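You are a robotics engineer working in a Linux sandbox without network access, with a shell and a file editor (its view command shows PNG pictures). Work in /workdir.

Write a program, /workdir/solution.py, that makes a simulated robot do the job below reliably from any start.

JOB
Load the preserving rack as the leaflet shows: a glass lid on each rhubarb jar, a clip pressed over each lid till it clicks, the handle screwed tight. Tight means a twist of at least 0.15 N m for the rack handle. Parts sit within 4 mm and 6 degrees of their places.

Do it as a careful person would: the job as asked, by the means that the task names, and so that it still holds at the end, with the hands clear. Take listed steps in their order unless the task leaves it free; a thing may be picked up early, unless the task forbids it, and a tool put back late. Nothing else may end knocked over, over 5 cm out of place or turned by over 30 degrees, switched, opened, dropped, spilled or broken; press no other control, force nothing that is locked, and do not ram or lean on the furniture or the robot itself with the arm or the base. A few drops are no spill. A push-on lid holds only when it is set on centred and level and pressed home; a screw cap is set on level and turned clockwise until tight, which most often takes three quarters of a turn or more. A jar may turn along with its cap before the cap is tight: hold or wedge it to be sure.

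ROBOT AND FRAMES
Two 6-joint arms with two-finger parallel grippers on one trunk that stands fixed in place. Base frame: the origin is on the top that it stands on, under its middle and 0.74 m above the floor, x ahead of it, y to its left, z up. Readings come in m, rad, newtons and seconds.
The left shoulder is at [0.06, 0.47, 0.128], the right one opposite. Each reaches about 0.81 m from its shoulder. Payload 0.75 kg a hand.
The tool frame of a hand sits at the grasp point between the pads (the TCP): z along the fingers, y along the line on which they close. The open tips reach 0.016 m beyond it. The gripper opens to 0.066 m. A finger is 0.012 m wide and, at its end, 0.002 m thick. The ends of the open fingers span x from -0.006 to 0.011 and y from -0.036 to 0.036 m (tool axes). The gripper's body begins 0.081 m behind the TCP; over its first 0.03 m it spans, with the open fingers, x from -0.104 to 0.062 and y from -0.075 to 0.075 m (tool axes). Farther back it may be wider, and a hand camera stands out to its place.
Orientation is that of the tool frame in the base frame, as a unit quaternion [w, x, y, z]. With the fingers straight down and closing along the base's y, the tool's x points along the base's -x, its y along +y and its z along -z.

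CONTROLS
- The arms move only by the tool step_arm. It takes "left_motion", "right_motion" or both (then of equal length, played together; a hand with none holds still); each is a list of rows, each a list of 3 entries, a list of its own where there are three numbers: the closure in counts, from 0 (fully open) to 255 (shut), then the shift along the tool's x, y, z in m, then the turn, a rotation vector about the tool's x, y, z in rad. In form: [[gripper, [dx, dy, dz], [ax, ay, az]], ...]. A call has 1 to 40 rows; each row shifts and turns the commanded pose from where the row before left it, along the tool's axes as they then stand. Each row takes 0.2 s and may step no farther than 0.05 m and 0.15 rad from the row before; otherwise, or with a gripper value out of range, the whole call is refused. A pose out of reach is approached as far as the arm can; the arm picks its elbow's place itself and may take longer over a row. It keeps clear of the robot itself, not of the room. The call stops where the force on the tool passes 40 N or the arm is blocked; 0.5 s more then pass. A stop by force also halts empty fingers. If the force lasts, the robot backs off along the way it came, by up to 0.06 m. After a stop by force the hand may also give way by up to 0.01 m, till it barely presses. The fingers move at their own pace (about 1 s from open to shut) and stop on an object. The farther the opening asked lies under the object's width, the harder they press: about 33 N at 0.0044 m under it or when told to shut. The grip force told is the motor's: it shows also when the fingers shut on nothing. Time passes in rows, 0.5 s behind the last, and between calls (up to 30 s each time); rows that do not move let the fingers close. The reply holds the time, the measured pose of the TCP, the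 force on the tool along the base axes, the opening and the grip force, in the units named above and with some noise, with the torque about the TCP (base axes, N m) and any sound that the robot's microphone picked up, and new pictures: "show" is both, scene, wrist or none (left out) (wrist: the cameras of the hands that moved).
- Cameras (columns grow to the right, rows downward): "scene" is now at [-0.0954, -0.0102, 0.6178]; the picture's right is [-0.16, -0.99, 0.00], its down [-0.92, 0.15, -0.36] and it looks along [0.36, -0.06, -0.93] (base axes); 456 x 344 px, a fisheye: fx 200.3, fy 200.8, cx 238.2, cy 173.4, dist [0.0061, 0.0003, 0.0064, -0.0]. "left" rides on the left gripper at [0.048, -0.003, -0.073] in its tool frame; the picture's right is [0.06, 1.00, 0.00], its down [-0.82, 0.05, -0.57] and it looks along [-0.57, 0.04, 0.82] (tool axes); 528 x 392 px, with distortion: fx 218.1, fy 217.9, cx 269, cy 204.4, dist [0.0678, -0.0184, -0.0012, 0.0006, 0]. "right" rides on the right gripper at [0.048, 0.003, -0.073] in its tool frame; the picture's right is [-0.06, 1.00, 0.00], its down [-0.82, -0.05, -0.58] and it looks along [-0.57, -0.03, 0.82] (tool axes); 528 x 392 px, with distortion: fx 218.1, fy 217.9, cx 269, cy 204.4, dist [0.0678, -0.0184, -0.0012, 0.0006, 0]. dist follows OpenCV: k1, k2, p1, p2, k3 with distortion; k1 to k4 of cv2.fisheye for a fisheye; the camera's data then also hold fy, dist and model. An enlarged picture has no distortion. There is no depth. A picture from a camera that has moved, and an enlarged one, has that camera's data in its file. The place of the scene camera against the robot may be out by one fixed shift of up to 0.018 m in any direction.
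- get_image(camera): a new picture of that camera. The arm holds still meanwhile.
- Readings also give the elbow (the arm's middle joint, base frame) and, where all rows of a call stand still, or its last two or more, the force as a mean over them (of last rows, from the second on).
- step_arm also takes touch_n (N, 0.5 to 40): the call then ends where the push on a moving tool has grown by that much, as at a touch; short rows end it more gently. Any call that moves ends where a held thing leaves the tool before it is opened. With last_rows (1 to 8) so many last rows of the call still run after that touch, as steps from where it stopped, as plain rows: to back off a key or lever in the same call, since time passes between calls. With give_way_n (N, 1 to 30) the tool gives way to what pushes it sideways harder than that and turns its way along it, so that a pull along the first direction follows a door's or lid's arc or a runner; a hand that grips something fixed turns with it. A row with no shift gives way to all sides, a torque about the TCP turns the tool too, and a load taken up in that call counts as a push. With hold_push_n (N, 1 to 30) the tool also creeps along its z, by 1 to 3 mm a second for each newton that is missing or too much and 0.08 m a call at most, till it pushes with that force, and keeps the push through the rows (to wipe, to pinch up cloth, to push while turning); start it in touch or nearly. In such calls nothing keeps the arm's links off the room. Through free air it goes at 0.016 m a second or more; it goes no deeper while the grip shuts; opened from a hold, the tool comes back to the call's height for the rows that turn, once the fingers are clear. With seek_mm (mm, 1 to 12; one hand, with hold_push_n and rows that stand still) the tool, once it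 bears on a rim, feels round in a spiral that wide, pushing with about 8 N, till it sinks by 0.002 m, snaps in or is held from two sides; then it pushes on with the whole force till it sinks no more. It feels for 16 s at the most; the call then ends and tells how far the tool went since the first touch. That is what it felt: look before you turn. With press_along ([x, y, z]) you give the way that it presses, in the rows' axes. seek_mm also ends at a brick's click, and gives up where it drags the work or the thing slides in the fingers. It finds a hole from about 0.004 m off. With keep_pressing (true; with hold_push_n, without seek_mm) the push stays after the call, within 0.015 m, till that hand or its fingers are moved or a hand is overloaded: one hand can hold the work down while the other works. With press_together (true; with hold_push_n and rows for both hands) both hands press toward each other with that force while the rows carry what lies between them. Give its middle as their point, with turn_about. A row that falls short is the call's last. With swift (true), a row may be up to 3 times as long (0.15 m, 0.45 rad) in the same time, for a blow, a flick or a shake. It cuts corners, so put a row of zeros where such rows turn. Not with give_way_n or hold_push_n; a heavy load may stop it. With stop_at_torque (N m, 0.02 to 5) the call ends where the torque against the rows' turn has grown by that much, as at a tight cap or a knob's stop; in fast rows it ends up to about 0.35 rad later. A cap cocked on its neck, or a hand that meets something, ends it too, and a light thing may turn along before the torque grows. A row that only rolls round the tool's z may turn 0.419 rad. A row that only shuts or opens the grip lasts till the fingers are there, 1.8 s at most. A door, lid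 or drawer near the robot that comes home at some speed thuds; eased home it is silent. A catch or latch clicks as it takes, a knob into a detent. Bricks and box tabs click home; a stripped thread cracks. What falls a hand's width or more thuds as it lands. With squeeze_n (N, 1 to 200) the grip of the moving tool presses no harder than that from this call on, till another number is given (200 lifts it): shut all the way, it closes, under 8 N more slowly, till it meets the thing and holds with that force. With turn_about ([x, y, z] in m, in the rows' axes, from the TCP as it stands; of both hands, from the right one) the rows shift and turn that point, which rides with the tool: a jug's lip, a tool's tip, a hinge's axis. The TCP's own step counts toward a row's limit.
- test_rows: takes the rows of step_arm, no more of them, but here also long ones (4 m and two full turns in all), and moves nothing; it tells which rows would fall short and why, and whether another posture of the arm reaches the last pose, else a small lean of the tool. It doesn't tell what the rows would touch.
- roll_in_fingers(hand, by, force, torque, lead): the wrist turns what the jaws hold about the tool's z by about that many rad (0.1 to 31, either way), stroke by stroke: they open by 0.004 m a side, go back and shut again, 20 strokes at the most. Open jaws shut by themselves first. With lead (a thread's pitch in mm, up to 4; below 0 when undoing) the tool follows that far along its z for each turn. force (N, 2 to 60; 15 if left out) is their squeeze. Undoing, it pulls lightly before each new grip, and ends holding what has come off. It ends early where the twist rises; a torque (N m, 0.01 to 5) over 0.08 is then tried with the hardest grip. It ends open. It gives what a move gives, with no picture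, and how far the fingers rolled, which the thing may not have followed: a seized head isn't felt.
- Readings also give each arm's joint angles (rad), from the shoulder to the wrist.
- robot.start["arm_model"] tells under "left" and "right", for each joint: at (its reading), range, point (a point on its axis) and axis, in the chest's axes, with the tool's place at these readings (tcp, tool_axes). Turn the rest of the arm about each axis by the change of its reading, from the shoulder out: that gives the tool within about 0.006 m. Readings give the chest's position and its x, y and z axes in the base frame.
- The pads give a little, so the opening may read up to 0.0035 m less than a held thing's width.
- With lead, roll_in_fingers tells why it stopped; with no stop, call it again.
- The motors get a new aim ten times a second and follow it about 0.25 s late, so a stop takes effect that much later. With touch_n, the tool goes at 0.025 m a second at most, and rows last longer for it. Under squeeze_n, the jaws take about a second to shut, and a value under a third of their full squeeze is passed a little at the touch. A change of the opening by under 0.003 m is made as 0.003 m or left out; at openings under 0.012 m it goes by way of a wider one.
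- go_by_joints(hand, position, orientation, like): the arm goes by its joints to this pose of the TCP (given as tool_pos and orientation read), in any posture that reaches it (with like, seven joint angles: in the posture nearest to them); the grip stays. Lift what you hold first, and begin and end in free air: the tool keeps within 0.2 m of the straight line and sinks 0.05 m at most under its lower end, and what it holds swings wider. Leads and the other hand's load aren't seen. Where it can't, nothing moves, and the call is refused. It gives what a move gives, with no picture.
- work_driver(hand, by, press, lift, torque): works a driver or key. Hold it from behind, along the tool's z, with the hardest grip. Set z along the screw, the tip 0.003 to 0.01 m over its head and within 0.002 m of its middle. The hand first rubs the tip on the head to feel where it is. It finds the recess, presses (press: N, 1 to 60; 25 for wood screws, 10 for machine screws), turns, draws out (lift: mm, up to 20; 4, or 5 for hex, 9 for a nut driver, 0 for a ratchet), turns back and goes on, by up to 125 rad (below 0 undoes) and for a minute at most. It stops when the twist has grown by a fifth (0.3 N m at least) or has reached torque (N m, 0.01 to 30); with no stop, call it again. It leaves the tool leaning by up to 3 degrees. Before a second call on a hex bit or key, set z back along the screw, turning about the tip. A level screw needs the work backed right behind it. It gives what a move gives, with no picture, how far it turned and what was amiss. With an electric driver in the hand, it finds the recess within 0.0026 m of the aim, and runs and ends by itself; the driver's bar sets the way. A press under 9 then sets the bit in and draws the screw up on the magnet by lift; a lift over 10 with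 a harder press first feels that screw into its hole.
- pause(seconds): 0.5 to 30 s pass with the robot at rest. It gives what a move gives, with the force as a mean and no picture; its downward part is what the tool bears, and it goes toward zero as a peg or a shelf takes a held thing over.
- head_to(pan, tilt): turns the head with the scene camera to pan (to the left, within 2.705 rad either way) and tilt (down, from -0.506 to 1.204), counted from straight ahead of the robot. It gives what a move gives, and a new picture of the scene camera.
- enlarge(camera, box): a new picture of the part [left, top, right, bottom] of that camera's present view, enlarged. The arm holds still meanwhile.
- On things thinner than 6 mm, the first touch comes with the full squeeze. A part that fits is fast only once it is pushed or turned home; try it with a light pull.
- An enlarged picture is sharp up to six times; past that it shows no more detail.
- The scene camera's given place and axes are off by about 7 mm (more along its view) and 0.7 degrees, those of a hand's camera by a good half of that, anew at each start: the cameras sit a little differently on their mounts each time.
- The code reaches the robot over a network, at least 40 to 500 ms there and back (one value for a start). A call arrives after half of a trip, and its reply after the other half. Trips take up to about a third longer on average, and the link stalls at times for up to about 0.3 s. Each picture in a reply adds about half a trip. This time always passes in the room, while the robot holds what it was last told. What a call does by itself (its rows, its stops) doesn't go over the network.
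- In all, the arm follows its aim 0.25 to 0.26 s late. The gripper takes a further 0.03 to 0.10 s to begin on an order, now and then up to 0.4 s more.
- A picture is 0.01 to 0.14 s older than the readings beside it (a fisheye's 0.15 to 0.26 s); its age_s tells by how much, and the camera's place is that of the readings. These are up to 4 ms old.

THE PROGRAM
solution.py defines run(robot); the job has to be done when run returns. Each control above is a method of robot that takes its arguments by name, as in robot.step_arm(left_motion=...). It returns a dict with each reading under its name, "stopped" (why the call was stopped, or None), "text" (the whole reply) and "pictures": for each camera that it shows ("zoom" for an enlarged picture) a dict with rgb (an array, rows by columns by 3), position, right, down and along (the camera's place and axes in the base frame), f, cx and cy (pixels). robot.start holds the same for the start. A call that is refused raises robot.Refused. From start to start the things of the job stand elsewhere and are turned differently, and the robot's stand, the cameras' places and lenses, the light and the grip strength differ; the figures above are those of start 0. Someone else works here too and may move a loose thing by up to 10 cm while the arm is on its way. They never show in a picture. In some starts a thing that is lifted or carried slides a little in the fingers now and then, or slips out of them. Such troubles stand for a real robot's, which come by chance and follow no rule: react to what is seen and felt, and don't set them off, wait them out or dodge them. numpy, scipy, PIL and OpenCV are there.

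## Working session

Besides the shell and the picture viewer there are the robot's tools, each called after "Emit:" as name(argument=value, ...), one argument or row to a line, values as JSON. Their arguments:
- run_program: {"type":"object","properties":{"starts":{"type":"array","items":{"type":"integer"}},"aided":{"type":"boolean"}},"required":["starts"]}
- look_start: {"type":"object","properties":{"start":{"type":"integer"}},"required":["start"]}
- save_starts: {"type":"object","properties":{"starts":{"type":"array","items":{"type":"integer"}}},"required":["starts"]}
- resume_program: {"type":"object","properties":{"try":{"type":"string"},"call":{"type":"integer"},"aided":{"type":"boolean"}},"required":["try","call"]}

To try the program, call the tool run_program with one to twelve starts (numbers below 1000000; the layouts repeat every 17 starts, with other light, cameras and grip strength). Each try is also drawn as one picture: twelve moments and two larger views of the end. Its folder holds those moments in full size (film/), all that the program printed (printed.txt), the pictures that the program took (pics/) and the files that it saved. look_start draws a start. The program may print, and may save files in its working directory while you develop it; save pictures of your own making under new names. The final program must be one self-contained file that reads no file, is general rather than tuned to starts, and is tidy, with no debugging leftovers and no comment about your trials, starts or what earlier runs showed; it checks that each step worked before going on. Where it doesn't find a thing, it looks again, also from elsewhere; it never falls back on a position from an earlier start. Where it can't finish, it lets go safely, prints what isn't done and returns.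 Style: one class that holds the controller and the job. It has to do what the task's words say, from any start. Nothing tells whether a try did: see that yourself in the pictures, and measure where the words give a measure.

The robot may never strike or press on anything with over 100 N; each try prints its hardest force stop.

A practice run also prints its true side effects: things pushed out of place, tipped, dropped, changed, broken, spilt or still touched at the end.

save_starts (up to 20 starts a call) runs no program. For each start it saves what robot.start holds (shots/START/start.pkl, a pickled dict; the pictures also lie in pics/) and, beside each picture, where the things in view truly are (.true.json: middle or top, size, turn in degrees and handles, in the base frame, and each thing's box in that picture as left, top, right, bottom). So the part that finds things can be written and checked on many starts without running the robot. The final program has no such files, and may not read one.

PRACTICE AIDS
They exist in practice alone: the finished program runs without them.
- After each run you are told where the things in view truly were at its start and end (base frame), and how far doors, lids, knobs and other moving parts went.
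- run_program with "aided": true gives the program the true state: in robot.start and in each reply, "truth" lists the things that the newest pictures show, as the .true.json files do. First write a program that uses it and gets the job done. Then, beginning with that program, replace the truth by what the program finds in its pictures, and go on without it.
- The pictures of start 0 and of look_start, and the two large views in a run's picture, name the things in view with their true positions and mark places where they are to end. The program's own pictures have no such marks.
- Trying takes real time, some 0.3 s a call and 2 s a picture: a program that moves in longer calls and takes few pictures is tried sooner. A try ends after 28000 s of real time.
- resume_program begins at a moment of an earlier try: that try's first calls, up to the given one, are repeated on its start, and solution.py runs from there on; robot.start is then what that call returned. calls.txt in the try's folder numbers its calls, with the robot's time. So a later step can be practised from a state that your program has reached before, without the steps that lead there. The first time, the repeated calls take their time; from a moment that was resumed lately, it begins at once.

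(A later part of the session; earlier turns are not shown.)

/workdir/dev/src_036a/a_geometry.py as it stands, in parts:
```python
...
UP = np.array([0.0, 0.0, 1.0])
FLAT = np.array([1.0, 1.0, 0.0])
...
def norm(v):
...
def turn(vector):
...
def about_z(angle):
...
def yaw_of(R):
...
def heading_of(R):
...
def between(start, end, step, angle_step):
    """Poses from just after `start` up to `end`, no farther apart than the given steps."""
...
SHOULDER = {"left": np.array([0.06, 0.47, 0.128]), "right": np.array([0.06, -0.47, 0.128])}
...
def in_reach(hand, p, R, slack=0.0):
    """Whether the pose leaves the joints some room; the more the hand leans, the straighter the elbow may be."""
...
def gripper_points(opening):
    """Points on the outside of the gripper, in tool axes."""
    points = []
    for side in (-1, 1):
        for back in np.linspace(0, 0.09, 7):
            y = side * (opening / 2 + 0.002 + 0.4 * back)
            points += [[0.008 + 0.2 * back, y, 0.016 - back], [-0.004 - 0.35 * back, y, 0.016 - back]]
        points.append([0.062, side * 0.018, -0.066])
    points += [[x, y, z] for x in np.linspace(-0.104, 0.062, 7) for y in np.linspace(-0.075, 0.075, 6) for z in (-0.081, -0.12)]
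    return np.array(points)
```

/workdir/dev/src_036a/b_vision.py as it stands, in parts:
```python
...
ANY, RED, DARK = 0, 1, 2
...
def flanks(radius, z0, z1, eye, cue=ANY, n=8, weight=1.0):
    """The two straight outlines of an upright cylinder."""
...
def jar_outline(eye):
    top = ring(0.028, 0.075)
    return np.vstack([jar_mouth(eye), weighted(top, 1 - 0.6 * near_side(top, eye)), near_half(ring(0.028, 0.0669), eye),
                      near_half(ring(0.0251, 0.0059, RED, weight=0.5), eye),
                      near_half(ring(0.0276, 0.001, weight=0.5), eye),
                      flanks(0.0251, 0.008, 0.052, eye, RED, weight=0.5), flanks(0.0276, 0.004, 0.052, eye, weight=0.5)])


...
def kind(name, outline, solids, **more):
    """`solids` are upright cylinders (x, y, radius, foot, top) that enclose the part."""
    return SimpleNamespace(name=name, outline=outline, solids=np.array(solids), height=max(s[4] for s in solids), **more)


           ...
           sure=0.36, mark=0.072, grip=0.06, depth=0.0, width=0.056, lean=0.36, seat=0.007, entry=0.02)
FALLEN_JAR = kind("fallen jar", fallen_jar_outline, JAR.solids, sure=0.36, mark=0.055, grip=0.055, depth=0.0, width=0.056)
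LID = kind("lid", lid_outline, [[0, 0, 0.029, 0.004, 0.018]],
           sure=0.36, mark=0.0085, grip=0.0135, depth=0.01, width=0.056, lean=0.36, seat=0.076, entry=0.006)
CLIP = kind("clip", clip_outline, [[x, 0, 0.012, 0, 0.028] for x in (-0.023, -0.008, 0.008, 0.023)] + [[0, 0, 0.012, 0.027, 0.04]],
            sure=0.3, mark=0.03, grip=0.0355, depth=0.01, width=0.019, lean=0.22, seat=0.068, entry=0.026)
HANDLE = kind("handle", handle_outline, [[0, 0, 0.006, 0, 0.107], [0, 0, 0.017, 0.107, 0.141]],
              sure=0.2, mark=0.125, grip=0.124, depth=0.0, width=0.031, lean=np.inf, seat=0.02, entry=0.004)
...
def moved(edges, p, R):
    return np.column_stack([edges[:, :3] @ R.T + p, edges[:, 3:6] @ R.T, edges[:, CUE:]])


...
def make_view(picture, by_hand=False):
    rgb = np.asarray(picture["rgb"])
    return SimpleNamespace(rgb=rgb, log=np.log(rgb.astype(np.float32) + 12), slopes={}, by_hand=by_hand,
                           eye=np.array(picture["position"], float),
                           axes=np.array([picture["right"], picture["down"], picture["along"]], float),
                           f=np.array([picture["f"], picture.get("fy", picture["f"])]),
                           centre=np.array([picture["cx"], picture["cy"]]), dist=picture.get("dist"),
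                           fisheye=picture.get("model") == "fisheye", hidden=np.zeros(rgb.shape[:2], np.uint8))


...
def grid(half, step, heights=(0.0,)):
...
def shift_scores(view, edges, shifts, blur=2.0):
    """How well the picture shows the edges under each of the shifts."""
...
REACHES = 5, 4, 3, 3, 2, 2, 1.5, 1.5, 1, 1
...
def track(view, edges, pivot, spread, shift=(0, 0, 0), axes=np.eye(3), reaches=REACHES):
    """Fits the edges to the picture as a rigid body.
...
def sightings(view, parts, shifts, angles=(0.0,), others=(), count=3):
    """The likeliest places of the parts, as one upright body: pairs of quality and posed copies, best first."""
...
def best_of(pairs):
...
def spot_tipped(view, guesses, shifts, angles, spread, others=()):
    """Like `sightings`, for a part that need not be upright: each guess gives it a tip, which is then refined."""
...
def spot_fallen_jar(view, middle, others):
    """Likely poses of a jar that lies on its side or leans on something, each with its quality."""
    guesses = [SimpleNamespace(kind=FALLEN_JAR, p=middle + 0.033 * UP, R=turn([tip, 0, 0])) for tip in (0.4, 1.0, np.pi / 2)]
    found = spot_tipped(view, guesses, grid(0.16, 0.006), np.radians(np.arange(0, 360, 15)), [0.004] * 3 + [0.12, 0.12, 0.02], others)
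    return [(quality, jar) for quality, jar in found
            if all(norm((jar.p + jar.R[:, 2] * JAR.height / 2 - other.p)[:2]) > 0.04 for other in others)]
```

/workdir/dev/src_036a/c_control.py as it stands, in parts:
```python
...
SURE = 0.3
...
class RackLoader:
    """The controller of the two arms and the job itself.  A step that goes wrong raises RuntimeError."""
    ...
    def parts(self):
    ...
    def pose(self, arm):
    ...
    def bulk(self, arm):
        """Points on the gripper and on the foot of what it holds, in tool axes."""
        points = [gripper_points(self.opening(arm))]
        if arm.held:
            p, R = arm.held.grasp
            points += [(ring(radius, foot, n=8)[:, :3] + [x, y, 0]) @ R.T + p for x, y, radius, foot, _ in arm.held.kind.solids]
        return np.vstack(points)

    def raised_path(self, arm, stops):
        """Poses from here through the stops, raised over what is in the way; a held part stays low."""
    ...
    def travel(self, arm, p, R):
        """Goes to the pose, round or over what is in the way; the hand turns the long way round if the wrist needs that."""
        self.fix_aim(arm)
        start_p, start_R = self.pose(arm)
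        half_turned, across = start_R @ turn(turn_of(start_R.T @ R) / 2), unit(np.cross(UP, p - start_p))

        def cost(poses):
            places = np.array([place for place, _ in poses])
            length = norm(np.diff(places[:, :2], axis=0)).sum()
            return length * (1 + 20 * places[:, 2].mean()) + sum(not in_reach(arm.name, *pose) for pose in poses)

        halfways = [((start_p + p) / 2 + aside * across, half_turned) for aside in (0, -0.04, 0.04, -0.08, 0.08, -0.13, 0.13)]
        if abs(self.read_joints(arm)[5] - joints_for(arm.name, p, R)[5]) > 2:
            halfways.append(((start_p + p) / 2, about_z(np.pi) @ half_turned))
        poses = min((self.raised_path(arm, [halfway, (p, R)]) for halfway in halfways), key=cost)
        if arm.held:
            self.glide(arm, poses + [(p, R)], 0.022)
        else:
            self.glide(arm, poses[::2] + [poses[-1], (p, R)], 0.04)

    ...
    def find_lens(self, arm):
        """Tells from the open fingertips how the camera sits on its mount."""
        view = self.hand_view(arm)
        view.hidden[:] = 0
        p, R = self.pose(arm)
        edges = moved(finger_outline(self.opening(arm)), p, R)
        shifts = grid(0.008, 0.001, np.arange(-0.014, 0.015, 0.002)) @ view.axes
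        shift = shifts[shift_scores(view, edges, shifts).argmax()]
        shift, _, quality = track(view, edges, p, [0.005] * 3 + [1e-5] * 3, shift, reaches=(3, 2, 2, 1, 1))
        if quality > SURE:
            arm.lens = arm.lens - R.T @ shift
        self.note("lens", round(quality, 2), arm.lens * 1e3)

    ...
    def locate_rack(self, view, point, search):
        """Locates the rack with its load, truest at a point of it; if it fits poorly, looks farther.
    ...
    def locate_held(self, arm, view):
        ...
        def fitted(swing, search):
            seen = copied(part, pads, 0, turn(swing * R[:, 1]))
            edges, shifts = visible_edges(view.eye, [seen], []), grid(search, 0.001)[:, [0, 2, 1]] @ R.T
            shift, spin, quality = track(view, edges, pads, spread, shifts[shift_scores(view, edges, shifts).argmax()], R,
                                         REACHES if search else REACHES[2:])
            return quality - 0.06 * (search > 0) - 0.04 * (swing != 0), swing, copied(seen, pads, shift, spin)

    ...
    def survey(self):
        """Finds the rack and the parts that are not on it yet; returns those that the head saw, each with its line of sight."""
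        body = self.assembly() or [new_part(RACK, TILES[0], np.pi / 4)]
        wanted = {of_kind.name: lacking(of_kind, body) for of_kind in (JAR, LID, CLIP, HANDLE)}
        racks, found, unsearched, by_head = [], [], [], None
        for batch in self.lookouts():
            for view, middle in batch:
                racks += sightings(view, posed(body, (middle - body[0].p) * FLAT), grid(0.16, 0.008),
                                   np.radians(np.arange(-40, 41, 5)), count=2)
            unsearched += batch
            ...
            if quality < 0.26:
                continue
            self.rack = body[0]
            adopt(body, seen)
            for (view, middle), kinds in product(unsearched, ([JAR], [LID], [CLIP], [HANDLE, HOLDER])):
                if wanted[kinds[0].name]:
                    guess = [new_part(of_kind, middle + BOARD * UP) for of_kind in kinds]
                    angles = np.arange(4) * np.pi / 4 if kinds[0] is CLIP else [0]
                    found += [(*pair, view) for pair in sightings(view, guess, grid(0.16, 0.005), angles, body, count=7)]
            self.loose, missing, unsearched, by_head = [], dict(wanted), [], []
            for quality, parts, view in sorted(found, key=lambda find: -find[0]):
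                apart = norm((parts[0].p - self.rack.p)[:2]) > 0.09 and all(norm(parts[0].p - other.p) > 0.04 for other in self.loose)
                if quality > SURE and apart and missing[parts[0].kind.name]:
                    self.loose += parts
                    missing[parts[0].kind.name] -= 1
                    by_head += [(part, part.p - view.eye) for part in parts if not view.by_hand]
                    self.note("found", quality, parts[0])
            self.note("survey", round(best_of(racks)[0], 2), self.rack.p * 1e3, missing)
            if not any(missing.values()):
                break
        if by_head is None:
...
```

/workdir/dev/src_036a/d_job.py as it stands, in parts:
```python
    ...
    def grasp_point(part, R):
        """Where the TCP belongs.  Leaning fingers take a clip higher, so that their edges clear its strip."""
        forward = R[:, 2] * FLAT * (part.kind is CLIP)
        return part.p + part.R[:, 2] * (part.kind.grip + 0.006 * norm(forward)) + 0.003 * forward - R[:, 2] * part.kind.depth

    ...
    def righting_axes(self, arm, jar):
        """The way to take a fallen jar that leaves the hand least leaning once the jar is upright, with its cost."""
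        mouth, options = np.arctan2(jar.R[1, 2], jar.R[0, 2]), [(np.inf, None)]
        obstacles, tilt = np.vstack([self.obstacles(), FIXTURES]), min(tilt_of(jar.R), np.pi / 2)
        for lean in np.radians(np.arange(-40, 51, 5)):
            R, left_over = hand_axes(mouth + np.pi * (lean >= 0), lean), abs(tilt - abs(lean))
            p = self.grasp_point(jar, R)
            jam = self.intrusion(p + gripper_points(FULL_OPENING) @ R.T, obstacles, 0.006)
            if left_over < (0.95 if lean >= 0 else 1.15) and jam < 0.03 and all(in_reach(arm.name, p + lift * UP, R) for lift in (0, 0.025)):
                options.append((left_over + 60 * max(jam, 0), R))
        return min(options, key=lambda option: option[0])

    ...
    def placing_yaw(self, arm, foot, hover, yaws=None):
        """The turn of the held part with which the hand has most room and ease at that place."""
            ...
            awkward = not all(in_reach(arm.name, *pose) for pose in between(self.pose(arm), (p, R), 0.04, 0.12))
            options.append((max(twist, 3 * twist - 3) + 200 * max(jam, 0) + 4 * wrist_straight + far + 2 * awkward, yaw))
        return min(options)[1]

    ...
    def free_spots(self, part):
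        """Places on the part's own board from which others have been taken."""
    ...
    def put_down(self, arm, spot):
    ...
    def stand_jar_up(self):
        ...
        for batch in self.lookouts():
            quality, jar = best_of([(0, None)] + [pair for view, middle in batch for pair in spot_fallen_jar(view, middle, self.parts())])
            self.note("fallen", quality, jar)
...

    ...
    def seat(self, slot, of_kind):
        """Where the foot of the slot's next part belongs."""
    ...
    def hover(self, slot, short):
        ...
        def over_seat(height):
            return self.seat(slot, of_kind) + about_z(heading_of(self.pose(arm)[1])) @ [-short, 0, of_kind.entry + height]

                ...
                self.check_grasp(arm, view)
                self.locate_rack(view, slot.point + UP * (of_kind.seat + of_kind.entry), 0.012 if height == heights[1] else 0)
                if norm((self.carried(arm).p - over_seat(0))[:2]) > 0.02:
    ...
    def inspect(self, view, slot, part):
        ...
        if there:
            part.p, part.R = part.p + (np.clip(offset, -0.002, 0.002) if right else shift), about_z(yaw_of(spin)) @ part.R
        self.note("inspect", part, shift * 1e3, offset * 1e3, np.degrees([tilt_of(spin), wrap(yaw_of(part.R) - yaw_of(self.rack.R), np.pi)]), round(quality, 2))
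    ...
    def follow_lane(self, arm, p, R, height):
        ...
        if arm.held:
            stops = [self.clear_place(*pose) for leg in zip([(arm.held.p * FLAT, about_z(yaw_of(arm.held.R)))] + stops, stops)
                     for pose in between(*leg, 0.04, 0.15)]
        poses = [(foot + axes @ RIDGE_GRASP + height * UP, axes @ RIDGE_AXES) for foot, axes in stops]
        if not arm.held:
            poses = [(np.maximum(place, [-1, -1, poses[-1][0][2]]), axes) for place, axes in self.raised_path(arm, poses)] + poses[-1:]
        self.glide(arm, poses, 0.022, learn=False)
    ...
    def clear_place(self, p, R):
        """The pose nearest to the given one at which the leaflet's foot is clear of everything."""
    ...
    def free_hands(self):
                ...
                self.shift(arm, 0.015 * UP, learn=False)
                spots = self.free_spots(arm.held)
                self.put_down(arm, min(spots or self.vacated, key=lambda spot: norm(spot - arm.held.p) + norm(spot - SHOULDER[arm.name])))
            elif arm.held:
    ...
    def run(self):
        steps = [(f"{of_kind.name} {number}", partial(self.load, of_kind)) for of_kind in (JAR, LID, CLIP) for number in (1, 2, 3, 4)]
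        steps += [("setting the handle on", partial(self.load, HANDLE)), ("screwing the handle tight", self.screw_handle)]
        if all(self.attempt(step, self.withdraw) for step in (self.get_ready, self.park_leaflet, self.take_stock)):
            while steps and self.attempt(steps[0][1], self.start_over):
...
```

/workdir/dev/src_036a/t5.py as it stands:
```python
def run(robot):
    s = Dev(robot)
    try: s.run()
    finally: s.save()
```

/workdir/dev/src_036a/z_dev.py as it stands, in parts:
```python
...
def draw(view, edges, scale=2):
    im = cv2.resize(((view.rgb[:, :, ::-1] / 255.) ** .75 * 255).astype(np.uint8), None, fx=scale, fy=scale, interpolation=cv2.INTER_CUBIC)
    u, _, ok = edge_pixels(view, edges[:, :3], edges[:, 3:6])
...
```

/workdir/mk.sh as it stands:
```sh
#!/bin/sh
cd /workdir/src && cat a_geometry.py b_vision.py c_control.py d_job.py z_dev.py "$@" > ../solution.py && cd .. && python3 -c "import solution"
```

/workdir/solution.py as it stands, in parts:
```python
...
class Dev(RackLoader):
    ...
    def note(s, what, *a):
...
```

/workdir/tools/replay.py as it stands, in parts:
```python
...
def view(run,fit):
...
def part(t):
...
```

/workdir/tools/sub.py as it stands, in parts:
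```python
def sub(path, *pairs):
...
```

```bash
cd /workdir/src; python3 - <<'E'
import sys; sys.path.insert(0,'../tools')
from sub import sub
sub('a_geometry.py',
"    points += [[x, y, z] for x in np.linspace(-0.104, 0.062, 7) for y in np.linspace(-0.075, 0.075, 6) for z in (-0.081, -0.12)]",
"    points += product(np.linspace(-0.104, 0.062, 7), np.linspace(-0.075, 0.075, 6), (-0.081, -0.12))")
sub('b_vision.py',
"                      flanks(0.0251, 0.008, 0.052, eye, RED, weight=0.5), flanks(0.0276, 0.004, 0.052, eye, weight=0.5)])",
"                      flanks(0.0251, 0.008, 0.052, eye, RED, weight=0.5),\n                      flanks(0.0276, 0.004, 0.052, eye, weight=0.5)])",
"    return SimpleNamespace(name=name, outline=outline, solids=np.array(solids), height=max(s[4] for s in solids), **more)",
"    solids = np.array(solids)\n    return SimpleNamespace(name=name, outline=outline, solids=solids, height=solids[:, 4].max(), **more)",
'FALLEN_JAR = kind("fallen jar", fallen_jar_outline, JAR.solids, sure=0.36,',
'FALLEN_JAR = kind("fallen jar", fallen_jar_outline, JAR.solids,\n                  sure=0.36,',
'CLIP = kind("clip", clip_outline, [[x, 0,',
'CLIP = kind("clip", clip_outline,\n            [[x, 0,',
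"    guesses = [SimpleNamespace(kind=FALLEN_JAR, p=middle + 0.033 * UP, R=turn([tip, 0, 0])) for tip in (0.4, 1.0, np.pi / 2)]\n    found = spot_tipped(view, guesses, grid(0.16, 0.006), np.radians(np.arange(0, 360, 15)), [0.004] * 3 + [0.12, 0.12, 0.02], others)",
"    guesses = [SimpleNamespace(kind=FALLEN_JAR, p=middle + 0.033 * UP, R=turn([tip, 0, 0]))\n               for tip in (0.4, 1.0, np.pi / 2)]\n    found = spot_tipped(view, guesses, grid(0.16, 0.006), np.radians(np.arange(0, 360, 15)),\n                        [0.004] * 3 + [0.12, 0.12, 0.02], others)")
sub('c_control.py',
"@ R.T + p for x, y, radius, foot, _ in arm.held.kind.solids]",
"@ R.T + p\n                       for x, y, radius, foot, _ in arm.held.kind.solids]",
'"""Goes to the pose, round or over what is in the way; the hand turns the long way round if the wrist needs that."""',
'"""Goes to the pose, round or over what is in the way; the hand may turn the long way round."""',
"        halfways = [((start_p + p) / 2 + aside * across, half_turned) for aside in",
"        halfways = [((start_p + p) / 2 + aside * across, half_turned)\n                    for aside in",
"            shift, spin, quality = track(view, edges, pads, spread, shifts[shift_scores(view, edges, shifts).argmax()], R,\n                                         REACHES if search else REACHES[2:])",
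"            shift = shifts[shift_scores(view, edges, shifts).argmax()]\n            shift, spin, quality = track(view, edges, pads, spread, shift, R, REACHES if search else REACHES[2:])",
'"""Finds the rack and the parts that are not on it yet; returns those that the head saw, each with its line of sight."""',
'"""Finds the rack and the parts not yet on it; returns those that the head saw, with their lines of sight."""',
"found += [(*pair, view) for pair in sightings(view, guess, grid(0.16, 0.005), angles, body, count=7)]",
"found += [(*pair, view) for pair in sightings(view, guess, grid(0.16, 0.005), angles, body, 7)]",
"                apart = norm((parts[0].p - self.rack.p)[:2]) > 0.09 and all(norm(parts[0].p - other.p) > 0.04 for other in self.loose)\n                if quality > SURE and apart and missing[parts[0].kind.name]:",
"                off_rack = norm((parts[0].p - self.rack.p)[:2]) > 0.09\n                new = all(norm(parts[0].p - other.p) > 0.04 for other in self.loose)\n                if quality > SURE and off_rack and new and missing[parts[0].kind.name]:")
sub('d_job.py',
"        return part.p + part.R[:, 2] * (part.kind.grip + 0.006 * norm(forward)) + 0.003 * forward - R[:, 2] * part.kind.depth",
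"        pads = part.p + part.R[:, 2] * (part.kind.grip + 0.006 * norm(forward)) + 0.003 * forward\n        return pads - R[:, 2] * part.kind.depth",
"            if left_over < (0.95 if lean >= 0 else 1.15) and jam < 0.03 and all(in_reach(arm.name, p + lift * UP, R) for lift in (0, 0.025)):",
"            reached = in_reach(arm.name, p, R) and in_reach(arm.name, p + 0.025 * UP, R)\n            if reached and jam < 0.03 and left_over < (0.95 if lean >= 0 else 1.15):",
"            options.append((max(twist, 3 * twist - 3) + 200 * max(jam, 0) + 4 * wrist_straight + far + 2 * awkward, yaw))",
"            cost = max(twist, 3 * twist - 3) + 200 * max(jam, 0) + 4 * wrist_straight + far + 2 * awkward\n            options.append((cost, yaw))",
"            quality, jar = best_of([(0, None)] + [pair for view, middle in batch for pair in spot_fallen_jar(view, middle, self.parts())])",
"            found = [pair for view, middle in batch for pair in spot_fallen_jar(view, middle, self.parts())]\n            quality, jar = best_of(found + [(0, None)])",
"            return self.seat(slot, of_kind) + about_z(heading_of(self.pose(arm)[1])) @ [-short, 0, of_kind.entry + height]",
"            level = about_z(heading_of(self.pose(arm)[1]))\n            return self.seat(slot, of_kind) + level @ [-short, 0, of_kind.entry + height]",
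"                self.locate_rack(view, slot.point + UP * (of_kind.seat + of_kind.entry), 0.012 if height == heights[1] else 0)",
"                self.locate_rack(view, slot.point + UP * (of_kind.seat + of_kind.entry), 0.012 * (height == heights[1]))",
"            part.p, part.R = part.p + (np.clip(offset, -0.002, 0.002) if right else shift), about_z(yaw_of(spin)) @ part.R",
"            part.p = part.p + (np.clip(offset, -0.002, 0.002) if right else shift)\n            part.R = about_z(yaw_of(spin)) @ part.R",
"            stops = [self.clear_place(*pose) for leg in zip([(arm.held.p * FLAT, about_z(yaw_of(arm.held.R)))] + stops, stops)\n                     for pose in between(*leg, 0.04, 0.15)]",
"            legs = zip([(arm.held.p * FLAT, about_z(yaw_of(arm.held.R)))] + stops, stops)\n            stops = [self.clear_place(*pose) for leg in legs for pose in between(*leg, 0.04, 0.15)]",
"            poses = [(np.maximum(place, [-1, -1, poses[-1][0][2]]), axes) for place, axes in self.raised_path(arm, poses)] + poses[-1:]",
"            floor = [-1, -1, poses[-1][0][2]]\n            poses = [(np.maximum(place, floor), axes) for place, axes in self.raised_path(arm, poses)] + poses[-1:]",
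"                spots = self.free_spots(arm.held)\n                self.put_down(arm, min(spots or self.vacated, key=lambda spot: norm(spot - arm.held.p) + norm(spot - SHOULDER[arm.name])))",
"                spots, shoulder = self.free_spots(arm.held) or self.vacated, SHOULDER[arm.name]\n                self.put_down(arm, min(spots, key=lambda spot: norm(spot - arm.held.p) + norm(spot - shoulder)))",
"""        steps = [(f"{of_kind.name} {number}", partial(self.load, of_kind)) for of_kind in (JAR, LID, CLIP) for number in (1, 2, 3, 4)]
        steps += [("setting the handle on", partial(self.load, HANDLE)), ("screwing the handle tight", self.screw_handle)]""",
"""        steps = [(f"{of_kind.name} {number}", partial(self.load, of_kind))
                 for of_kind in (JAR, LID, CLIP) for number in (1, 2, 3, 4)]
        steps += [("setting the handle on", partial(self.load, HANDLE)), ("tightening the handle", self.screw_handle)]""")
E
cd ..; cat > mkfinal.sh <<'E'
#!/bin/sh
cd /workdir/src && { cat a_geometry.py b_vision.py c_control.py d_job.py | grep -v "self.note("; printf '\n\ndef run(robot):\n    RackLoader(robot).run()\n'; } > ../solution.py && cd .. && python3 -c "import solution"
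E
chmod +x mkfinal.sh; ./mkfinal.sh; awk 'length>120' solution.py | wc -l
python3 - <<'E'
import ast,collections
src=open('/workdir/solution.py').read(); T=ast.parse(src)
loads=collections.Counter(n.id for n in ast.walk(T) if isinstance(n,ast.Name) and isinstance(n.ctx,ast.Load))
attrs=collections.Counter(n.attr for n in ast.walk(T) if isinstance(n,ast.Attribute) and isinstance(n.ctx,ast.Load))
for n in ast.walk(T):
    if isinstance(n,ast.FunctionDef):
        if not loads[n.name] and not attrs[n.name]: print('unused def',n.name)
        st={m.id for m in ast.walk(n) if isinstance(m,ast.Name) and isinstance(m.ctx,ast.Store)}|{a.arg for a in n.args.args}
        ld={m.id for m in ast.walk(n) if isinstance(m,ast.Name) and isinstance(m.ctx,ast.Load)}
        if st-ld-{'_','self'}: print(n.name,st-ld-{'_','self'})
for n in T.body:
    if isinstance(n,ast.Assign):
        for m in ast.walk(n):
            if isinstance(m,ast.Name) and isinstance(m.ctx,ast.Store) and not loads[m.id]: print('unused',m.id)
for n in ast.walk(T):
    if isinstance(n,ast.Attribute) and isinstance(n.ctx,ast.Store) and not attrs[n.attr]: print('attr',n.attr)
    if isinstance(n,ast.Call) and getattr(n.func,'id','')in('SimpleNamespace','kind'):
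        for k in n.keywords:
            if k.arg and not attrs[k.arg]: print('key',k.arg)
E
./mk.sh t5.py; timeout 500 python3 tools/fake.py 3 2>&1 | tail -12
```

```text
0
unused def __init__
unused _
key rgb
At 725 s: the handle does not go home.
At 810 s: the handle does not go home.
At 896 s: the handle does not go home.
At 981 s: the handle does not go home.
Not done: setting the handle on, tightening the handle.
time 1061.7000000000714 29 rows out of reach [(67, 'left', array([ 0.2, -0.1,  0.1]), array([-1.2,  0.8,  0.6,  0. ,  1.7,  0. ])), (67, 'left', array([ 0.2, -0.1,  0.1]), array([-1.2,  0.8,  0.6,  0. ,  1.7,  0. ])), (99, 'left', array([ 0.2, -0.1,  0.1]), array([-1.4,  0.8,  0.6,  0. ,  1.6,  0. ])), (99, 'left', array([ 0.2, -0.1,  0.1]), array([-1.4,  0.8,  0.6,  0. ,  1.6,  0. ])), (101, 'left', array([ 0.2, -0.1,  0.1]), array([-1.4,  0.8,  0.7,  0. ,  1.5,  0. ])), (169, 'left', array([ 0.2, -0.1,  0.1]), array([-1.2,  0.8,  0.7,  0. ,  1.6,  0. ])), (170, 'left', array([ 0.2, -0.1,  0.1]), array([-1.2,  0.8,  0.7,  0. ,  1.6,  0. ])), (240, 'left', array([ 0.2, -0.1,  0.1]), array([-1.2,  0.8,  0.7,  0. ,  1.6,  0. ])), (382, 'left', array([0.6, 0.4, 0.1]), array([-0.1,  0.8,  0.7, -0.1,  1.6,  0.9])), (382, 'left', array([0.6, 0.4, 0.1]), array([-0.1,  0.8,  0.7, -0.1,  1.6,  0.9]))]
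```

```bash
cd /workdir/src; python3 - <<'E'
import sys; sys.path.insert(0,'../tools')
from sub import sub
sub('b_vision.py',"SimpleNamespace(rgb=rgb, log=","SimpleNamespace(log=")
sub('z_dev.py',"((view.rgb[:, :, ::-1] / 255.) ** .75 * 255)","((np.clip(np.exp(view.log) - 12, 0, 255)[:, :, ::-1] / 255.) ** .75 * 255)")
E
cd ..; grep -n "\.rgb" src/*.py tools/*.py | cut -c1-120; ./mk.sh t5.py; mkdir -p dev/src_036 && cp src/*.py dev/src_036/
```

```text
(no output)
```

Emit:
run_program(
  starts=[52,69,86,139,140,141,145,146,148,149,151,153],
)

```text
start 52: the simulator could not run this start; take another

start 69: the program ran to its end; ended at 1066 s after 755 calls; force stops 0; side effects: none; picture: runs/036_start69/film.png
truly, at the start (base frame, m): preserving rack middle [0.342, 0.114, 0.014], turned 51.0 degrees; rhubarb jar middle [0.16, -0.111, 0.047], turned 53.0 degrees; glass lid middle [0.591, 0.152, 0.018], turned 39.0 degrees; rhubarb jar middle [0.245, -0.057, 0.047], turned 21.0 degrees; glass lid middle [0.656, 0.218, 0.018], turned 39.0 degrees; rhubarb jar middle [0.217, -0.214, 0.047], turned 66.0 degrees; glass lid middle [0.531, 0.225, 0.018], turned 39.0 degrees; rhubarb jar middle [0.306, -0.149, 0.047], turned 33.0 degrees; glass lid middle [0.596, 0.291, 0.018], turned 39.0 degrees; spring clip middle [0.755, 0.26, 0.029], turned 43.0 degrees; spring clip middle [0.715, 0.308, 0.029], turned 34.0 degrees; spring clip middle [0.676, 0.356, 0.029], turned 41.0 degrees; spring clip middle [0.637, 0.404, 0.029], turned 36.0 degrees; rack handle middle [0.055, -0.143, 0.08], turned 41.0 degrees; preserving rack leaflet middle [0.258, 0.325, 0.136], turned 57.0 degrees; jar board middle [0.19, -0.145, 0.025], turned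 41.0 degrees
truly, at the end (base frame, m): preserving rack middle [0.339, 0.114, 0.014], turned 50.0 degrees; rhubarb jar middle [0.403, 0.119, 0.045], turned 83.0 degrees; glass lid middle [0.335, 0.178, 0.085], turned 16.0 degrees; rhubarb jar middle [0.334, 0.178, 0.045], turned 41.0 degrees; glass lid middle [0.403, 0.12, 0.085], turned 18.0 degrees; rhubarb jar middle [0.346, 0.051, 0.045], turned 93.0 degrees; glass lid middle [0.276, 0.111, 0.085], turned 5.0 degrees; rhubarb jar middle [0.276, 0.11, 0.045], turned 53.0 degrees; glass lid middle [0.346, 0.052, 0.085], turned 1.0 degrees; spring clip middle [0.403, 0.119, 0.088], turned 49.0 degrees; spring clip middle [0.334, 0.178, 0.088], turned 49.0 degrees; spring clip middle [0.346, 0.051, 0.088], turned 51.0 degrees; spring clip middle [0.276, 0.11, 0.088], turned 49.0 degrees; rack handle middle [0.339, 0.114, 0.086], turned 96.0 degrees; preserving rack leaflet middle [0.26, 0.325, 0.133], turned 49.0 degrees; citrus press lever middle [0.631, 0.786, 0.386], turned to 80.0 degrees (shut 80.0, open 0.0)
truly, parts that move: citrus press lever turns from 80 (shut) to 0 (open) degrees: 80 at the start, 80 to 80 on the way, 80 at the end
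The rack is loaded and its handle is tight.

start 86: the program ran to its end; ended at 1187 s after 835 calls; force stops 0; side effects: none; picture: runs/036_start86/film.png
truly, at the start (base frame, m): preserving rack middle [0.342, 0.114, 0.014], turned 51.0 degrees; rhubarb jar middle [0.16, -0.111, 0.047], turned 53.0 degrees; glass lid middle [0.591, 0.152, 0.018], turned 39.0 degrees; rhubarb jar middle [0.245, -0.057, 0.047], turned 21.0 degrees; glass lid middle [0.656, 0.218, 0.018], turned 39.0 degrees; rhubarb jar middle [0.217, -0.214, 0.047], turned 66.0 degrees; glass lid middle [0.531, 0.225, 0.018], turned 39.0 degrees; rhubarb jar middle [0.306, -0.149, 0.047], turned 33.0 degrees; glass lid middle [0.596, 0.291, 0.018], turned 39.0 degrees; spring clip middle [0.755, 0.26, 0.029], turned 43.0 degrees; spring clip middle [0.715, 0.308, 0.029], turned 34.0 degrees; spring clip middle [0.676, 0.356, 0.029], turned 41.0 degrees; spring clip middle [0.637, 0.404, 0.029], turned 36.0 degrees; rack handle middle [0.055, -0.143, 0.08], turned 41.0 degrees; preserving rack leaflet middle [0.253, 0.332, 0.136], turned 61.0 degrees; lid board middle [0.615, 0.281, 0.005], turned 39.0 degrees
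truly, at the end (base frame, m): preserving rack middle [0.341, 0.114, 0.014], turned 51.0 degrees; rhubarb jar middle [0.405, 0.121, 0.045], turned 84.0 degrees; glass lid middle [0.336, 0.177, 0.085], turned 20.0 degrees; rhubarb jar middle [0.336, 0.177, 0.045], turned 41.0 degrees; glass lid middle [0.405, 0.122, 0.085], turned 19.0 degrees; rhubarb jar middle [0.347, 0.051, 0.045], turned 84.0 degrees; glass lid middle [0.278, 0.108, 0.085], turned 8.0 degrees; rhubarb jar middle [0.277, 0.108, 0.045], turned 55.0 degrees; glass lid middle [0.348, 0.052, 0.085], turned -9.0 degrees; spring clip middle [0.405, 0.121, 0.088], turned 50.0 degrees; spring clip middle [0.336, 0.177, 0.088], turned 51.0 degrees; spring clip middle [0.347, 0.051, 0.088], turned 50.0 degrees; spring clip middle [0.277, 0.108, 0.088], turned 49.0 degrees; rack handle middle [0.341, 0.114, 0.086], turned 98.0 degrees; preserving rack leaflet middle [0.246, 0.334, 0.133], turned 52.0 degrees; citrus press lever middle [0.631, 0.786, 0.386], turned to 80.0 degrees (shut 80.0, open 0.0)
truly, parts that move: citrus press lever turns from 80 (shut) to 0 (open) degrees: 80 at the start, 80 to 80 on the way, 80 at the end
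At 387 s: the lid is not where it was.
The rack is loaded and its handle is tight.

start 139: the program ran to its end; ended at 1354 s after 860 calls; force stops 0; side effects: none; picture: runs/036_start139/film.png
truly, at the start (base frame, m): preserving rack middle [0.374, 0.111, 0.014], turned 60.0 degrees; rhubarb jar middle [0.159, -0.107, 0.047], turned 48.0 degrees; glass lid middle [0.582, 0.156, 0.018], turned 39.0 degrees; rhubarb jar middle [0.249, -0.06, 0.047], turned 16.0 degrees; glass lid middle [0.647, 0.222, 0.018], turned 39.0 degrees; rhubarb jar middle [0.207, -0.214, 0.047], turned 61.0 degrees; glass lid middle [0.522, 0.23, 0.018], turned 39.0 degrees; rhubarb jar middle [0.302, -0.157, 0.047], turned 28.0 degrees; glass lid middle [0.587, 0.296, 0.018], turned 39.0 degrees; spring clip middle [0.746, 0.263, 0.029], turned 43.0 degrees; spring clip middle [0.707, 0.311, 0.029], turned 34.0 degrees; spring clip middle [0.668, 0.36, 0.029], turned 41.0 degrees; spring clip middle [0.629, 0.408, 0.029], turned 36.0 degrees; rack handle middle [0.052, -0.129, 0.08], turned 36.0 degrees; preserving rack leaflet middle [0.257, 0.342, 0.133], turned 37.0 degrees; lid board middle [0.606, 0.285, 0.005], turned 39.0 degrees
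truly, at the end (base frame, m): preserving rack middle [0.368, 0.11, 0.014], turned 56.0 degrees; rhubarb jar middle [0.432, 0.123, 0.045], turned 81.0 degrees; glass lid middle [0.356, 0.173, 0.085], turned 25.0 degrees; rhubarb jar middle [0.356, 0.173, 0.045], turned 40.0 degrees; glass lid middle [0.431, 0.124, 0.085], turned 13.0 degrees; rhubarb jar middle [0.38, 0.049, 0.045], turned 77.0 degrees; glass lid middle [0.304, 0.098, 0.085], turned 4.0 degrees; rhubarb jar middle [0.305, 0.098, 0.045], turned 51.0 degrees; glass lid middle [0.379, 0.05, 0.085], turned 6.0 degrees; spring clip middle [0.432, 0.123, 0.088], turned 53.0 degrees; spring clip middle [0.356, 0.173, 0.088], turned 53.0 degrees; spring clip middle [0.38, 0.049, 0.088], turned 56.0 degrees; spring clip middle [0.305, 0.098, 0.088], turned 56.0 degrees; rack handle middle [0.368, 0.11, 0.086], turned 99.0 degrees; preserving rack leaflet middle [0.247, 0.349, 0.133], turned 40.0 degrees; citrus press lever middle [0.631, 0.786, 0.386], turned to 80.0 degrees (shut 80.0, open 0.0)
truly, parts that move: citrus press lever turns from 80 (shut) to 0 (open) degrees: 80 at the start, 80 to 80 on the way, 80 at the end
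At 699 s: the left hand does not get there.
The rack is loaded and its handle is tight.

start 140: the program ran to its end; ended at 1332 s after 835 calls; force stops 2, the hardest at 44 N; side effects: none; picture: runs/036_start140/film.png
truly, at the start (base frame, m): preserving rack middle [0.379, 0.111, 0.014], turned 29.0 degrees; rhubarb jar middle [0.159, -0.11, 0.047], turned 57.0 degrees; glass lid middle [0.594, 0.152, 0.018], turned 39.0 degrees; rhubarb jar middle [0.24, -0.049, 0.047], turned 25.0 degrees; glass lid middle [0.658, 0.218, 0.018], turned 39.0 degrees; rhubarb jar middle [0.223, -0.209, 0.047], turned 70.0 degrees; glass lid middle [0.533, 0.226, 0.018], turned 39.0 degrees; rhubarb jar middle [0.308, -0.138, 0.047], turned 37.0 degrees; glass lid middle [0.598, 0.292, 0.018], turned 39.0 degrees; spring clip middle [0.757, 0.26, 0.029], turned 43.0 degrees; spring clip middle [0.718, 0.308, 0.029], turned 34.0 degrees; spring clip middle [0.678, 0.356, 0.029], turned 41.0 degrees; spring clip middle [0.639, 0.404, 0.029], turned 36.0 degrees; rack handle middle [0.057, -0.148, 0.08], turned 45.0 degrees; preserving rack leaflet middle [0.183, 0.263, 0.133], turned 43.0 degrees; lid board middle [0.617, 0.281, 0.005], turned 39.0 degrees
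truly, at the end (base frame, m): preserving rack middle [0.342, 0.191, 0.014], turned 27.0 degrees; rhubarb jar middle [0.283, 0.211, 0.045], turned 113.0 degrees; glass lid middle [0.361, 0.251, 0.085], turned 24.0 degrees; rhubarb jar middle [0.362, 0.251, 0.045], turned 55.0 degrees; glass lid middle [0.401, 0.17, 0.085], turned 18.0 degrees; rhubarb jar middle [0.321, 0.13, 0.045], turned 100.0 degrees; glass lid middle [0.284, 0.211, 0.085], turned 43.0 degrees; rhubarb jar middle [0.402, 0.17, 0.045], turned 78.0 degrees; glass lid middle [0.321, 0.131, 0.085], turned 8.0 degrees; spring clip middle [0.402, 0.17, 0.088], turned 27.0 degrees; spring clip middle [0.362, 0.251, 0.088], turned 28.0 degrees; spring clip middle [0.321, 0.13, 0.088], turned 28.0 degrees; spring clip middle [0.283, 0.211, 0.088], turned 51.0 degrees; rack handle middle [0.342, 0.191, 0.086], turned 76.0 degrees; preserving rack leaflet middle [0.026, 0.249, 0.146], turned 9.0 degrees; jar board middle [0.191, -0.141, 0.025], turned 45.0 degrees
truly, parts that move: citrus press lever turns from 80 (shut) to 0 (open) degrees: 80 at the start, 80 to 80 on the way, 80 at the end
At 108 s: the rack is not where it was.
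At 1209 s: stopped in row 26 (left hand): the force on the tool passed its limit at 41 N (the readings are from after the stop); the commanded pose is now the measured one.
At 1286 s: the leaflet is not back in its place.
At 1323 s: the left hand does not get there.
At 1324 s: stopped in row 3 (left hand): the force on the tool passed its limit at 44 N (the readings are from after the stop); the commanded pose is now the measured one.
Not done: putting the leaflet back.

start 141: the simulator could not run this start; take another

start 145: the program ran to its end; ended at 1107 s after 837 calls; force stops 0; side effects: none; picture: runs/036_start145/film.png
truly, at the start (base frame, m): preserving rack middle [0.329, 0.122, 0.014], turned 47.0 degrees; rhubarb jar middle [0.165, -0.109, 0.047], turned 50.0 degrees; glass lid middle [0.586, 0.14, 0.018], turned 44.0 degrees; rhubarb jar middle [0.254, -0.06, 0.047], turned 18.0 degrees; glass lid middle [0.645, 0.212, 0.018], turned 44.0 degrees; rhubarb jar middle [0.216, -0.215, 0.047], turned 63.0 degrees; glass lid middle [0.52, 0.209, 0.018], turned 44.0 degrees; rhubarb jar middle [0.309, -0.156, 0.047], turned 30.0 degrees; glass lid middle [0.579, 0.28, 0.018], turned 44.0 degrees; spring clip middle [0.74, 0.261, 0.029], turned 48.0 degrees; spring clip middle [0.697, 0.306, 0.029], turned 39.0 degrees; spring clip middle [0.654, 0.351, 0.029], turned 46.0 degrees; spring clip middle [0.611, 0.395, 0.029], turned 41.0 degrees; rack handle middle [0.059, -0.135, 0.08], turned 38.0 degrees; preserving rack leaflet middle [0.216, 0.298, 0.136], turned 58.0 degrees; lid board middle [0.599, 0.271, 0.005], turned 44.0 degrees
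truly, at the end (base frame, m): preserving rack middle [0.33, 0.121, 0.014], turned 47.0 degrees; rhubarb jar middle [0.393, 0.124, 0.045], turned 81.0 degrees; glass lid middle [0.329, 0.186, 0.085], turned 38.0 degrees; rhubarb jar middle [0.328, 0.186, 0.045], turned 42.0 degrees; glass lid middle [0.393, 0.124, 0.085], turned 23.0 degrees; rhubarb jar middle [0.334, 0.058, 0.045], turned 76.0 degrees; glass lid middle [0.267, 0.119, 0.085], turned 13.0 degrees; rhubarb jar middle [0.267, 0.118, 0.045], turned 51.0 degrees; glass lid middle [0.335, 0.059, 0.085], turned 5.0 degrees; spring clip middle [0.393, 0.124, 0.088], turned 49.0 degrees; spring clip middle [0.328, 0.186, 0.088], turned 47.0 degrees; spring clip middle [0.334, 0.058, 0.088], turned 47.0 degrees; spring clip middle [0.267, 0.118, 0.088], turned 47.0 degrees; rack handle middle [0.33, 0.121, 0.086], turned 94.0 degrees; preserving rack leaflet middle [0.224, 0.3, 0.133], turned 46.0 degrees; citrus press lever middle [0.631, 0.786, 0.386], turned to 80.0 degrees (shut 80.0, open 0.0)
truly, parts that move: citrus press lever turns from 80 (shut) to 0 (open) degrees: 80 at the start, 80 to 80 on the way, 80 at the end
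The rack is loaded and its handle is tight.

start 146: the program ran to its end; ended at 1386 s after 790 calls; force stops 0; side effects: none; picture: runs/036_start146/film.png
truly, at the start (base frame, m): preserving rack middle [0.363, 0.127, 0.014], turned 30.0 degrees; rhubarb jar middle [0.162, -0.117, 0.047], turned 54.0 degrees; glass lid middle [0.605, 0.162, 0.018], turned 44.0 degrees; rhubarb jar middle [0.246, -0.061, 0.047], turned 22.0 degrees; glass lid middle [0.664, 0.234, 0.018], turned 44.0 degrees; rhubarb jar middle [0.22, -0.219, 0.047], turned 67.0 degrees; glass lid middle [0.538, 0.23, 0.018], turned 44.0 degrees; rhubarb jar middle [0.308, -0.153, 0.047], turned 34.0 degrees; glass lid middle [0.597, 0.301, 0.018], turned 44.0 degrees; spring clip middle [0.758, 0.284, 0.029], turned 48.0 degrees; spring clip middle [0.715, 0.329, 0.029], turned 39.0 degrees; spring clip middle [0.671, 0.373, 0.029], turned 46.0 degrees; spring clip middle [0.628, 0.417, 0.029], turned 41.0 degrees; rack handle middle [0.057, -0.151, 0.08], turned 42.0 degrees; preserving rack leaflet middle [0.264, 0.341, 0.133], turned 44.0 degrees; jar board middle [0.192, -0.15, 0.025], turned 42.0 degrees
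truly, at the end (base frame, m): preserving rack middle [0.363, 0.127, 0.014], turned 30.0 degrees; rhubarb jar middle [0.426, 0.111, 0.045], turned 84.0 degrees; glass lid middle [0.38, 0.189, 0.085], turned 35.0 degrees; rhubarb jar middle [0.381, 0.189, 0.045], turned 55.0 degrees; glass lid middle [0.427, 0.111, 0.085], turned 13.0 degrees; rhubarb jar middle [0.347, 0.065, 0.045], turned 88.0 degrees; glass lid middle [0.302, 0.144, 0.085], turned 21.0 degrees; rhubarb jar middle [0.302, 0.144, 0.045], turned 73.0 degrees; glass lid middle [0.347, 0.064, 0.085], turned 5.0 degrees; spring clip middle [0.426, 0.111, 0.088], turned 30.0 degrees; spring clip middle [0.381, 0.189, 0.088], turned 31.0 degrees; spring clip middle [0.302, 0.144, 0.088], turned 30.0 degrees; spring clip middle [0.347, 0.065, 0.088], turned 30.0 degrees; rack handle middle [0.363, 0.127, 0.086], turned 80.0 degrees; preserving rack leaflet middle [0.272, 0.337, 0.133], turned 40.0 degrees; citrus press lever middle [0.631, 0.786, 0.386], turned to 80.0 degrees (shut 80.0, open 0.0)
truly, parts that move: citrus press lever turns from 80 (shut) to 0 (open) degrees: 80 at the start, 80 to 80 on the way, 80 at the end
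The rack is loaded and its handle is tight.

start 148: the program ran to its end; ended at 1211 s after 813 calls; force stops 0; side effects: none; picture: runs/036_start148/film.png
truly, at the start (base frame, m): preserving rack middle [0.359, 0.105, 0.014], turned 48.0 degrees; rhubarb jar middle [0.172, -0.12, 0.047], turned 55.0 degrees; glass lid middle [0.609, 0.127, 0.018], turned 47.0 degrees; rhubarb jar middle [0.256, -0.064, 0.047], turned 23.0 degrees; glass lid middle [0.665, 0.201, 0.018], turned 47.0 degrees; rhubarb jar middle [0.232, -0.222, 0.047], turned 68.0 degrees; glass lid middle [0.54, 0.192, 0.018], turned 47.0 degrees; rhubarb jar middle [0.32, -0.155, 0.047], turned 35.0 degrees; glass lid middle [0.595, 0.266, 0.018], turned 47.0 degrees; spring clip middle [0.757, 0.255, 0.029], turned 51.0 degrees; spring clip middle [0.712, 0.298, 0.029], turned 42.0 degrees; spring clip middle [0.667, 0.34, 0.029], turned 49.0 degrees; spring clip middle [0.622, 0.383, 0.029], turned 44.0 degrees; rack handle middle [0.068, -0.155, 0.08], turned 43.0 degrees; preserving rack leaflet middle [0.191, 0.243, 0.133], turned 42.0 degrees; jar board middle [0.203, -0.153, 0.025], turned 43.0 degrees
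truly, at the end (base frame, m): preserving rack middle [0.359, 0.106, 0.014], turned 47.0 degrees; rhubarb jar middle [0.424, 0.109, 0.045], turned 89.0 degrees; glass lid middle [0.357, 0.169, 0.085], turned 38.0 degrees; rhubarb jar middle [0.357, 0.169, 0.045], turned 42.0 degrees; glass lid middle [0.424, 0.109, 0.085], turned 16.0 degrees; rhubarb jar middle [0.363, 0.043, 0.045], turned 98.0 degrees; glass lid middle [0.296, 0.103, 0.085], turned 18.0 degrees; rhubarb jar middle [0.296, 0.103, 0.045], turned 55.0 degrees; glass lid middle [0.363, 0.042, 0.085], turned 16.0 degrees; spring clip middle [0.424, 0.109, 0.088], turned 47.0 degrees; spring clip middle [0.357, 0.169, 0.088], turned 46.0 degrees; spring clip middle [0.363, 0.043, 0.088], turned 48.0 degrees; spring clip middle [0.296, 0.103, 0.088], turned 48.0 degrees; rack handle middle [0.359, 0.106, 0.086], turned 85.0 degrees; preserving rack leaflet middle [0.189, 0.242, 0.133], turned 45.0 degrees; citrus press lever middle [0.631, 0.786, 0.386], turned to 80.0 degrees (shut 80.0, open 0.0)
truly, parts that move: citrus press lever turns from 80 (shut) to 0 (open) degrees: 80 at the start, 80 to 80 on the way, 80 at the end
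At 444 s: the lid slipped out of the fingers.
The rack is loaded and its handle is tight.

start 149: the program ran to its end; ended at 1142 s after 775 calls; force stops 0; side effects: none; picture: runs/036_start149/film.png
truly, at the start (base frame, m): preserving rack middle [0.345, 0.104, 0.014], turned 36.0 degrees; rhubarb jar middle [0.158, -0.107, 0.047], turned 60.0 degrees; glass lid middle [0.582, 0.166, 0.018], turned 45.0 degrees; rhubarb jar middle [0.236, -0.042, 0.047], turned 28.0 degrees; glass lid middle [0.64, 0.238, 0.018], turned 45.0 degrees; rhubarb jar middle [0.227, -0.202, 0.047], turned 73.0 degrees; glass lid middle [0.515, 0.233, 0.018], turned 45.0 degrees; rhubarb jar middle [0.308, -0.126, 0.047], turned 40.0 degrees; glass lid middle [0.572, 0.305, 0.018], turned 45.0 degrees; spring clip middle [0.734, 0.29, 0.029], turned 49.0 degrees; spring clip middle [0.69, 0.334, 0.029], turned 40.0 degrees; spring clip middle [0.646, 0.377, 0.029], turned 47.0 degrees; spring clip middle [0.602, 0.421, 0.029], turned 42.0 degrees; rack handle middle [0.058, -0.151, 0.08], turned 48.0 degrees; preserving rack leaflet middle [0.141, 0.245, 0.133], turned 38.0 degrees; lid board middle [0.592, 0.297, 0.005], turned 45.0 degrees
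truly, at the end (base frame, m): preserving rack middle [0.345, 0.104, 0.014], turned 36.0 degrees; rhubarb jar middle [0.409, 0.093, 0.045], turned 92.0 degrees; glass lid middle [0.354, 0.165, 0.085], turned 25.0 degrees; rhubarb jar middle [0.355, 0.166, 0.045], turned 48.0 degrees; glass lid middle [0.409, 0.092, 0.085], turned 15.0 degrees; rhubarb jar middle [0.336, 0.04, 0.045], turned 94.0 degrees; glass lid middle [0.284, 0.112, 0.085], turned 16.0 degrees; rhubarb jar middle [0.283, 0.113, 0.045], turned 63.0 degrees; glass lid middle [0.337, 0.04, 0.085], turned 5.0 degrees; spring clip middle [0.409, 0.093, 0.088], turned 36.0 degrees; spring clip middle [0.355, 0.166, 0.088], turned 37.0 degrees; spring clip middle [0.283, 0.113, 0.088], turned 36.0 degrees; spring clip middle [0.336, 0.04, 0.088], turned 36.0 degrees; rack handle middle [0.345, 0.104, 0.086], turned 90.0 degrees; preserving rack leaflet middle [0.137, 0.248, 0.133], turned 48.0 degrees; lid board middle [0.592, 0.297, 0.005], turned 45.0 degrees
truly, parts that move: citrus press lever turns from 80 (shut) to 0 (open) degrees: 80 at the start, 80 to 80 on the way, 80 at the end
The rack is loaded and its handle is tight.

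start 151: the program ran to its end; ended at 1265 s after 848 calls; force stops 0; side effects: none; picture: runs/036_start151/film.png
truly, at the start (base frame, m): preserving rack middle [0.401, 0.15, 0.014], turned 55.0 degrees; rhubarb jar middle [0.204, -0.083, 0.047], turned 45.0 degrees; glass lid middle [0.619, 0.192, 0.018], turned 40.0 degrees; rhubarb jar middle [0.296, -0.041, 0.047], turned 13.0 degrees; glass lid middle [0.683, 0.259, 0.018], turned 40.0 degrees; rhubarb jar middle [0.245, -0.193, 0.047], turned 58.0 degrees; glass lid middle [0.558, 0.265, 0.018], turned 40.0 degrees; rhubarb jar middle [0.343, -0.141, 0.047], turned 25.0 degrees; glass lid middle [0.622, 0.331, 0.018], turned 40.0 degrees; spring clip middle [0.781, 0.302, 0.029], turned 44.0 degrees; spring clip middle [0.741, 0.349, 0.029], turned 35.0 degrees; spring clip middle [0.701, 0.397, 0.029], turned 42.0 degrees; spring clip middle [0.662, 0.444, 0.029], turned 37.0 degrees; rack handle middle [0.095, -0.099, 0.08], turned 33.0 degrees; preserving rack leaflet middle [0.148, 0.252, 0.133], turned 48.0 degrees; lid board middle [0.641, 0.321, 0.005], turned 40.0 degrees
truly, at the end (base frame, m): preserving rack middle [0.405, 0.152, 0.014], turned 57.0 degrees; rhubarb jar middle [0.466, 0.165, 0.045], turned 110.0 degrees; glass lid middle [0.393, 0.215, 0.085], turned 29.0 degrees; rhubarb jar middle [0.392, 0.215, 0.045], turned 47.0 degrees; glass lid middle [0.465, 0.165, 0.085], turned 27.0 degrees; rhubarb jar middle [0.419, 0.089, 0.045], turned 87.0 degrees; glass lid middle [0.345, 0.138, 0.085], turned 10.0 degrees; rhubarb jar middle [0.344, 0.139, 0.045], turned 56.0 degrees; glass lid middle [0.419, 0.088, 0.085], turned 7.0 degrees; spring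 clip middle [0.466, 0.165, 0.088], turned 59.0 degrees; spring clip middle [0.392, 0.215, 0.088], turned 56.0 degrees; spring clip middle [0.419, 0.089, 0.088], turned 58.0 degrees; spring clip middle [0.344, 0.139, 0.088], turned 58.0 degrees; rack handle middle [0.405, 0.152, 0.086], turned 88.0 degrees; preserving rack leaflet middle [0.149, 0.256, 0.133], turned 52.0 degrees; lid board middle [0.641, 0.321, 0.005], turned 40.0 degrees
At 167 s: the jar has shifted in the fingers.
The rack is loaded and its handle is tight.

start 153: the simulator could not run this start; take another
```

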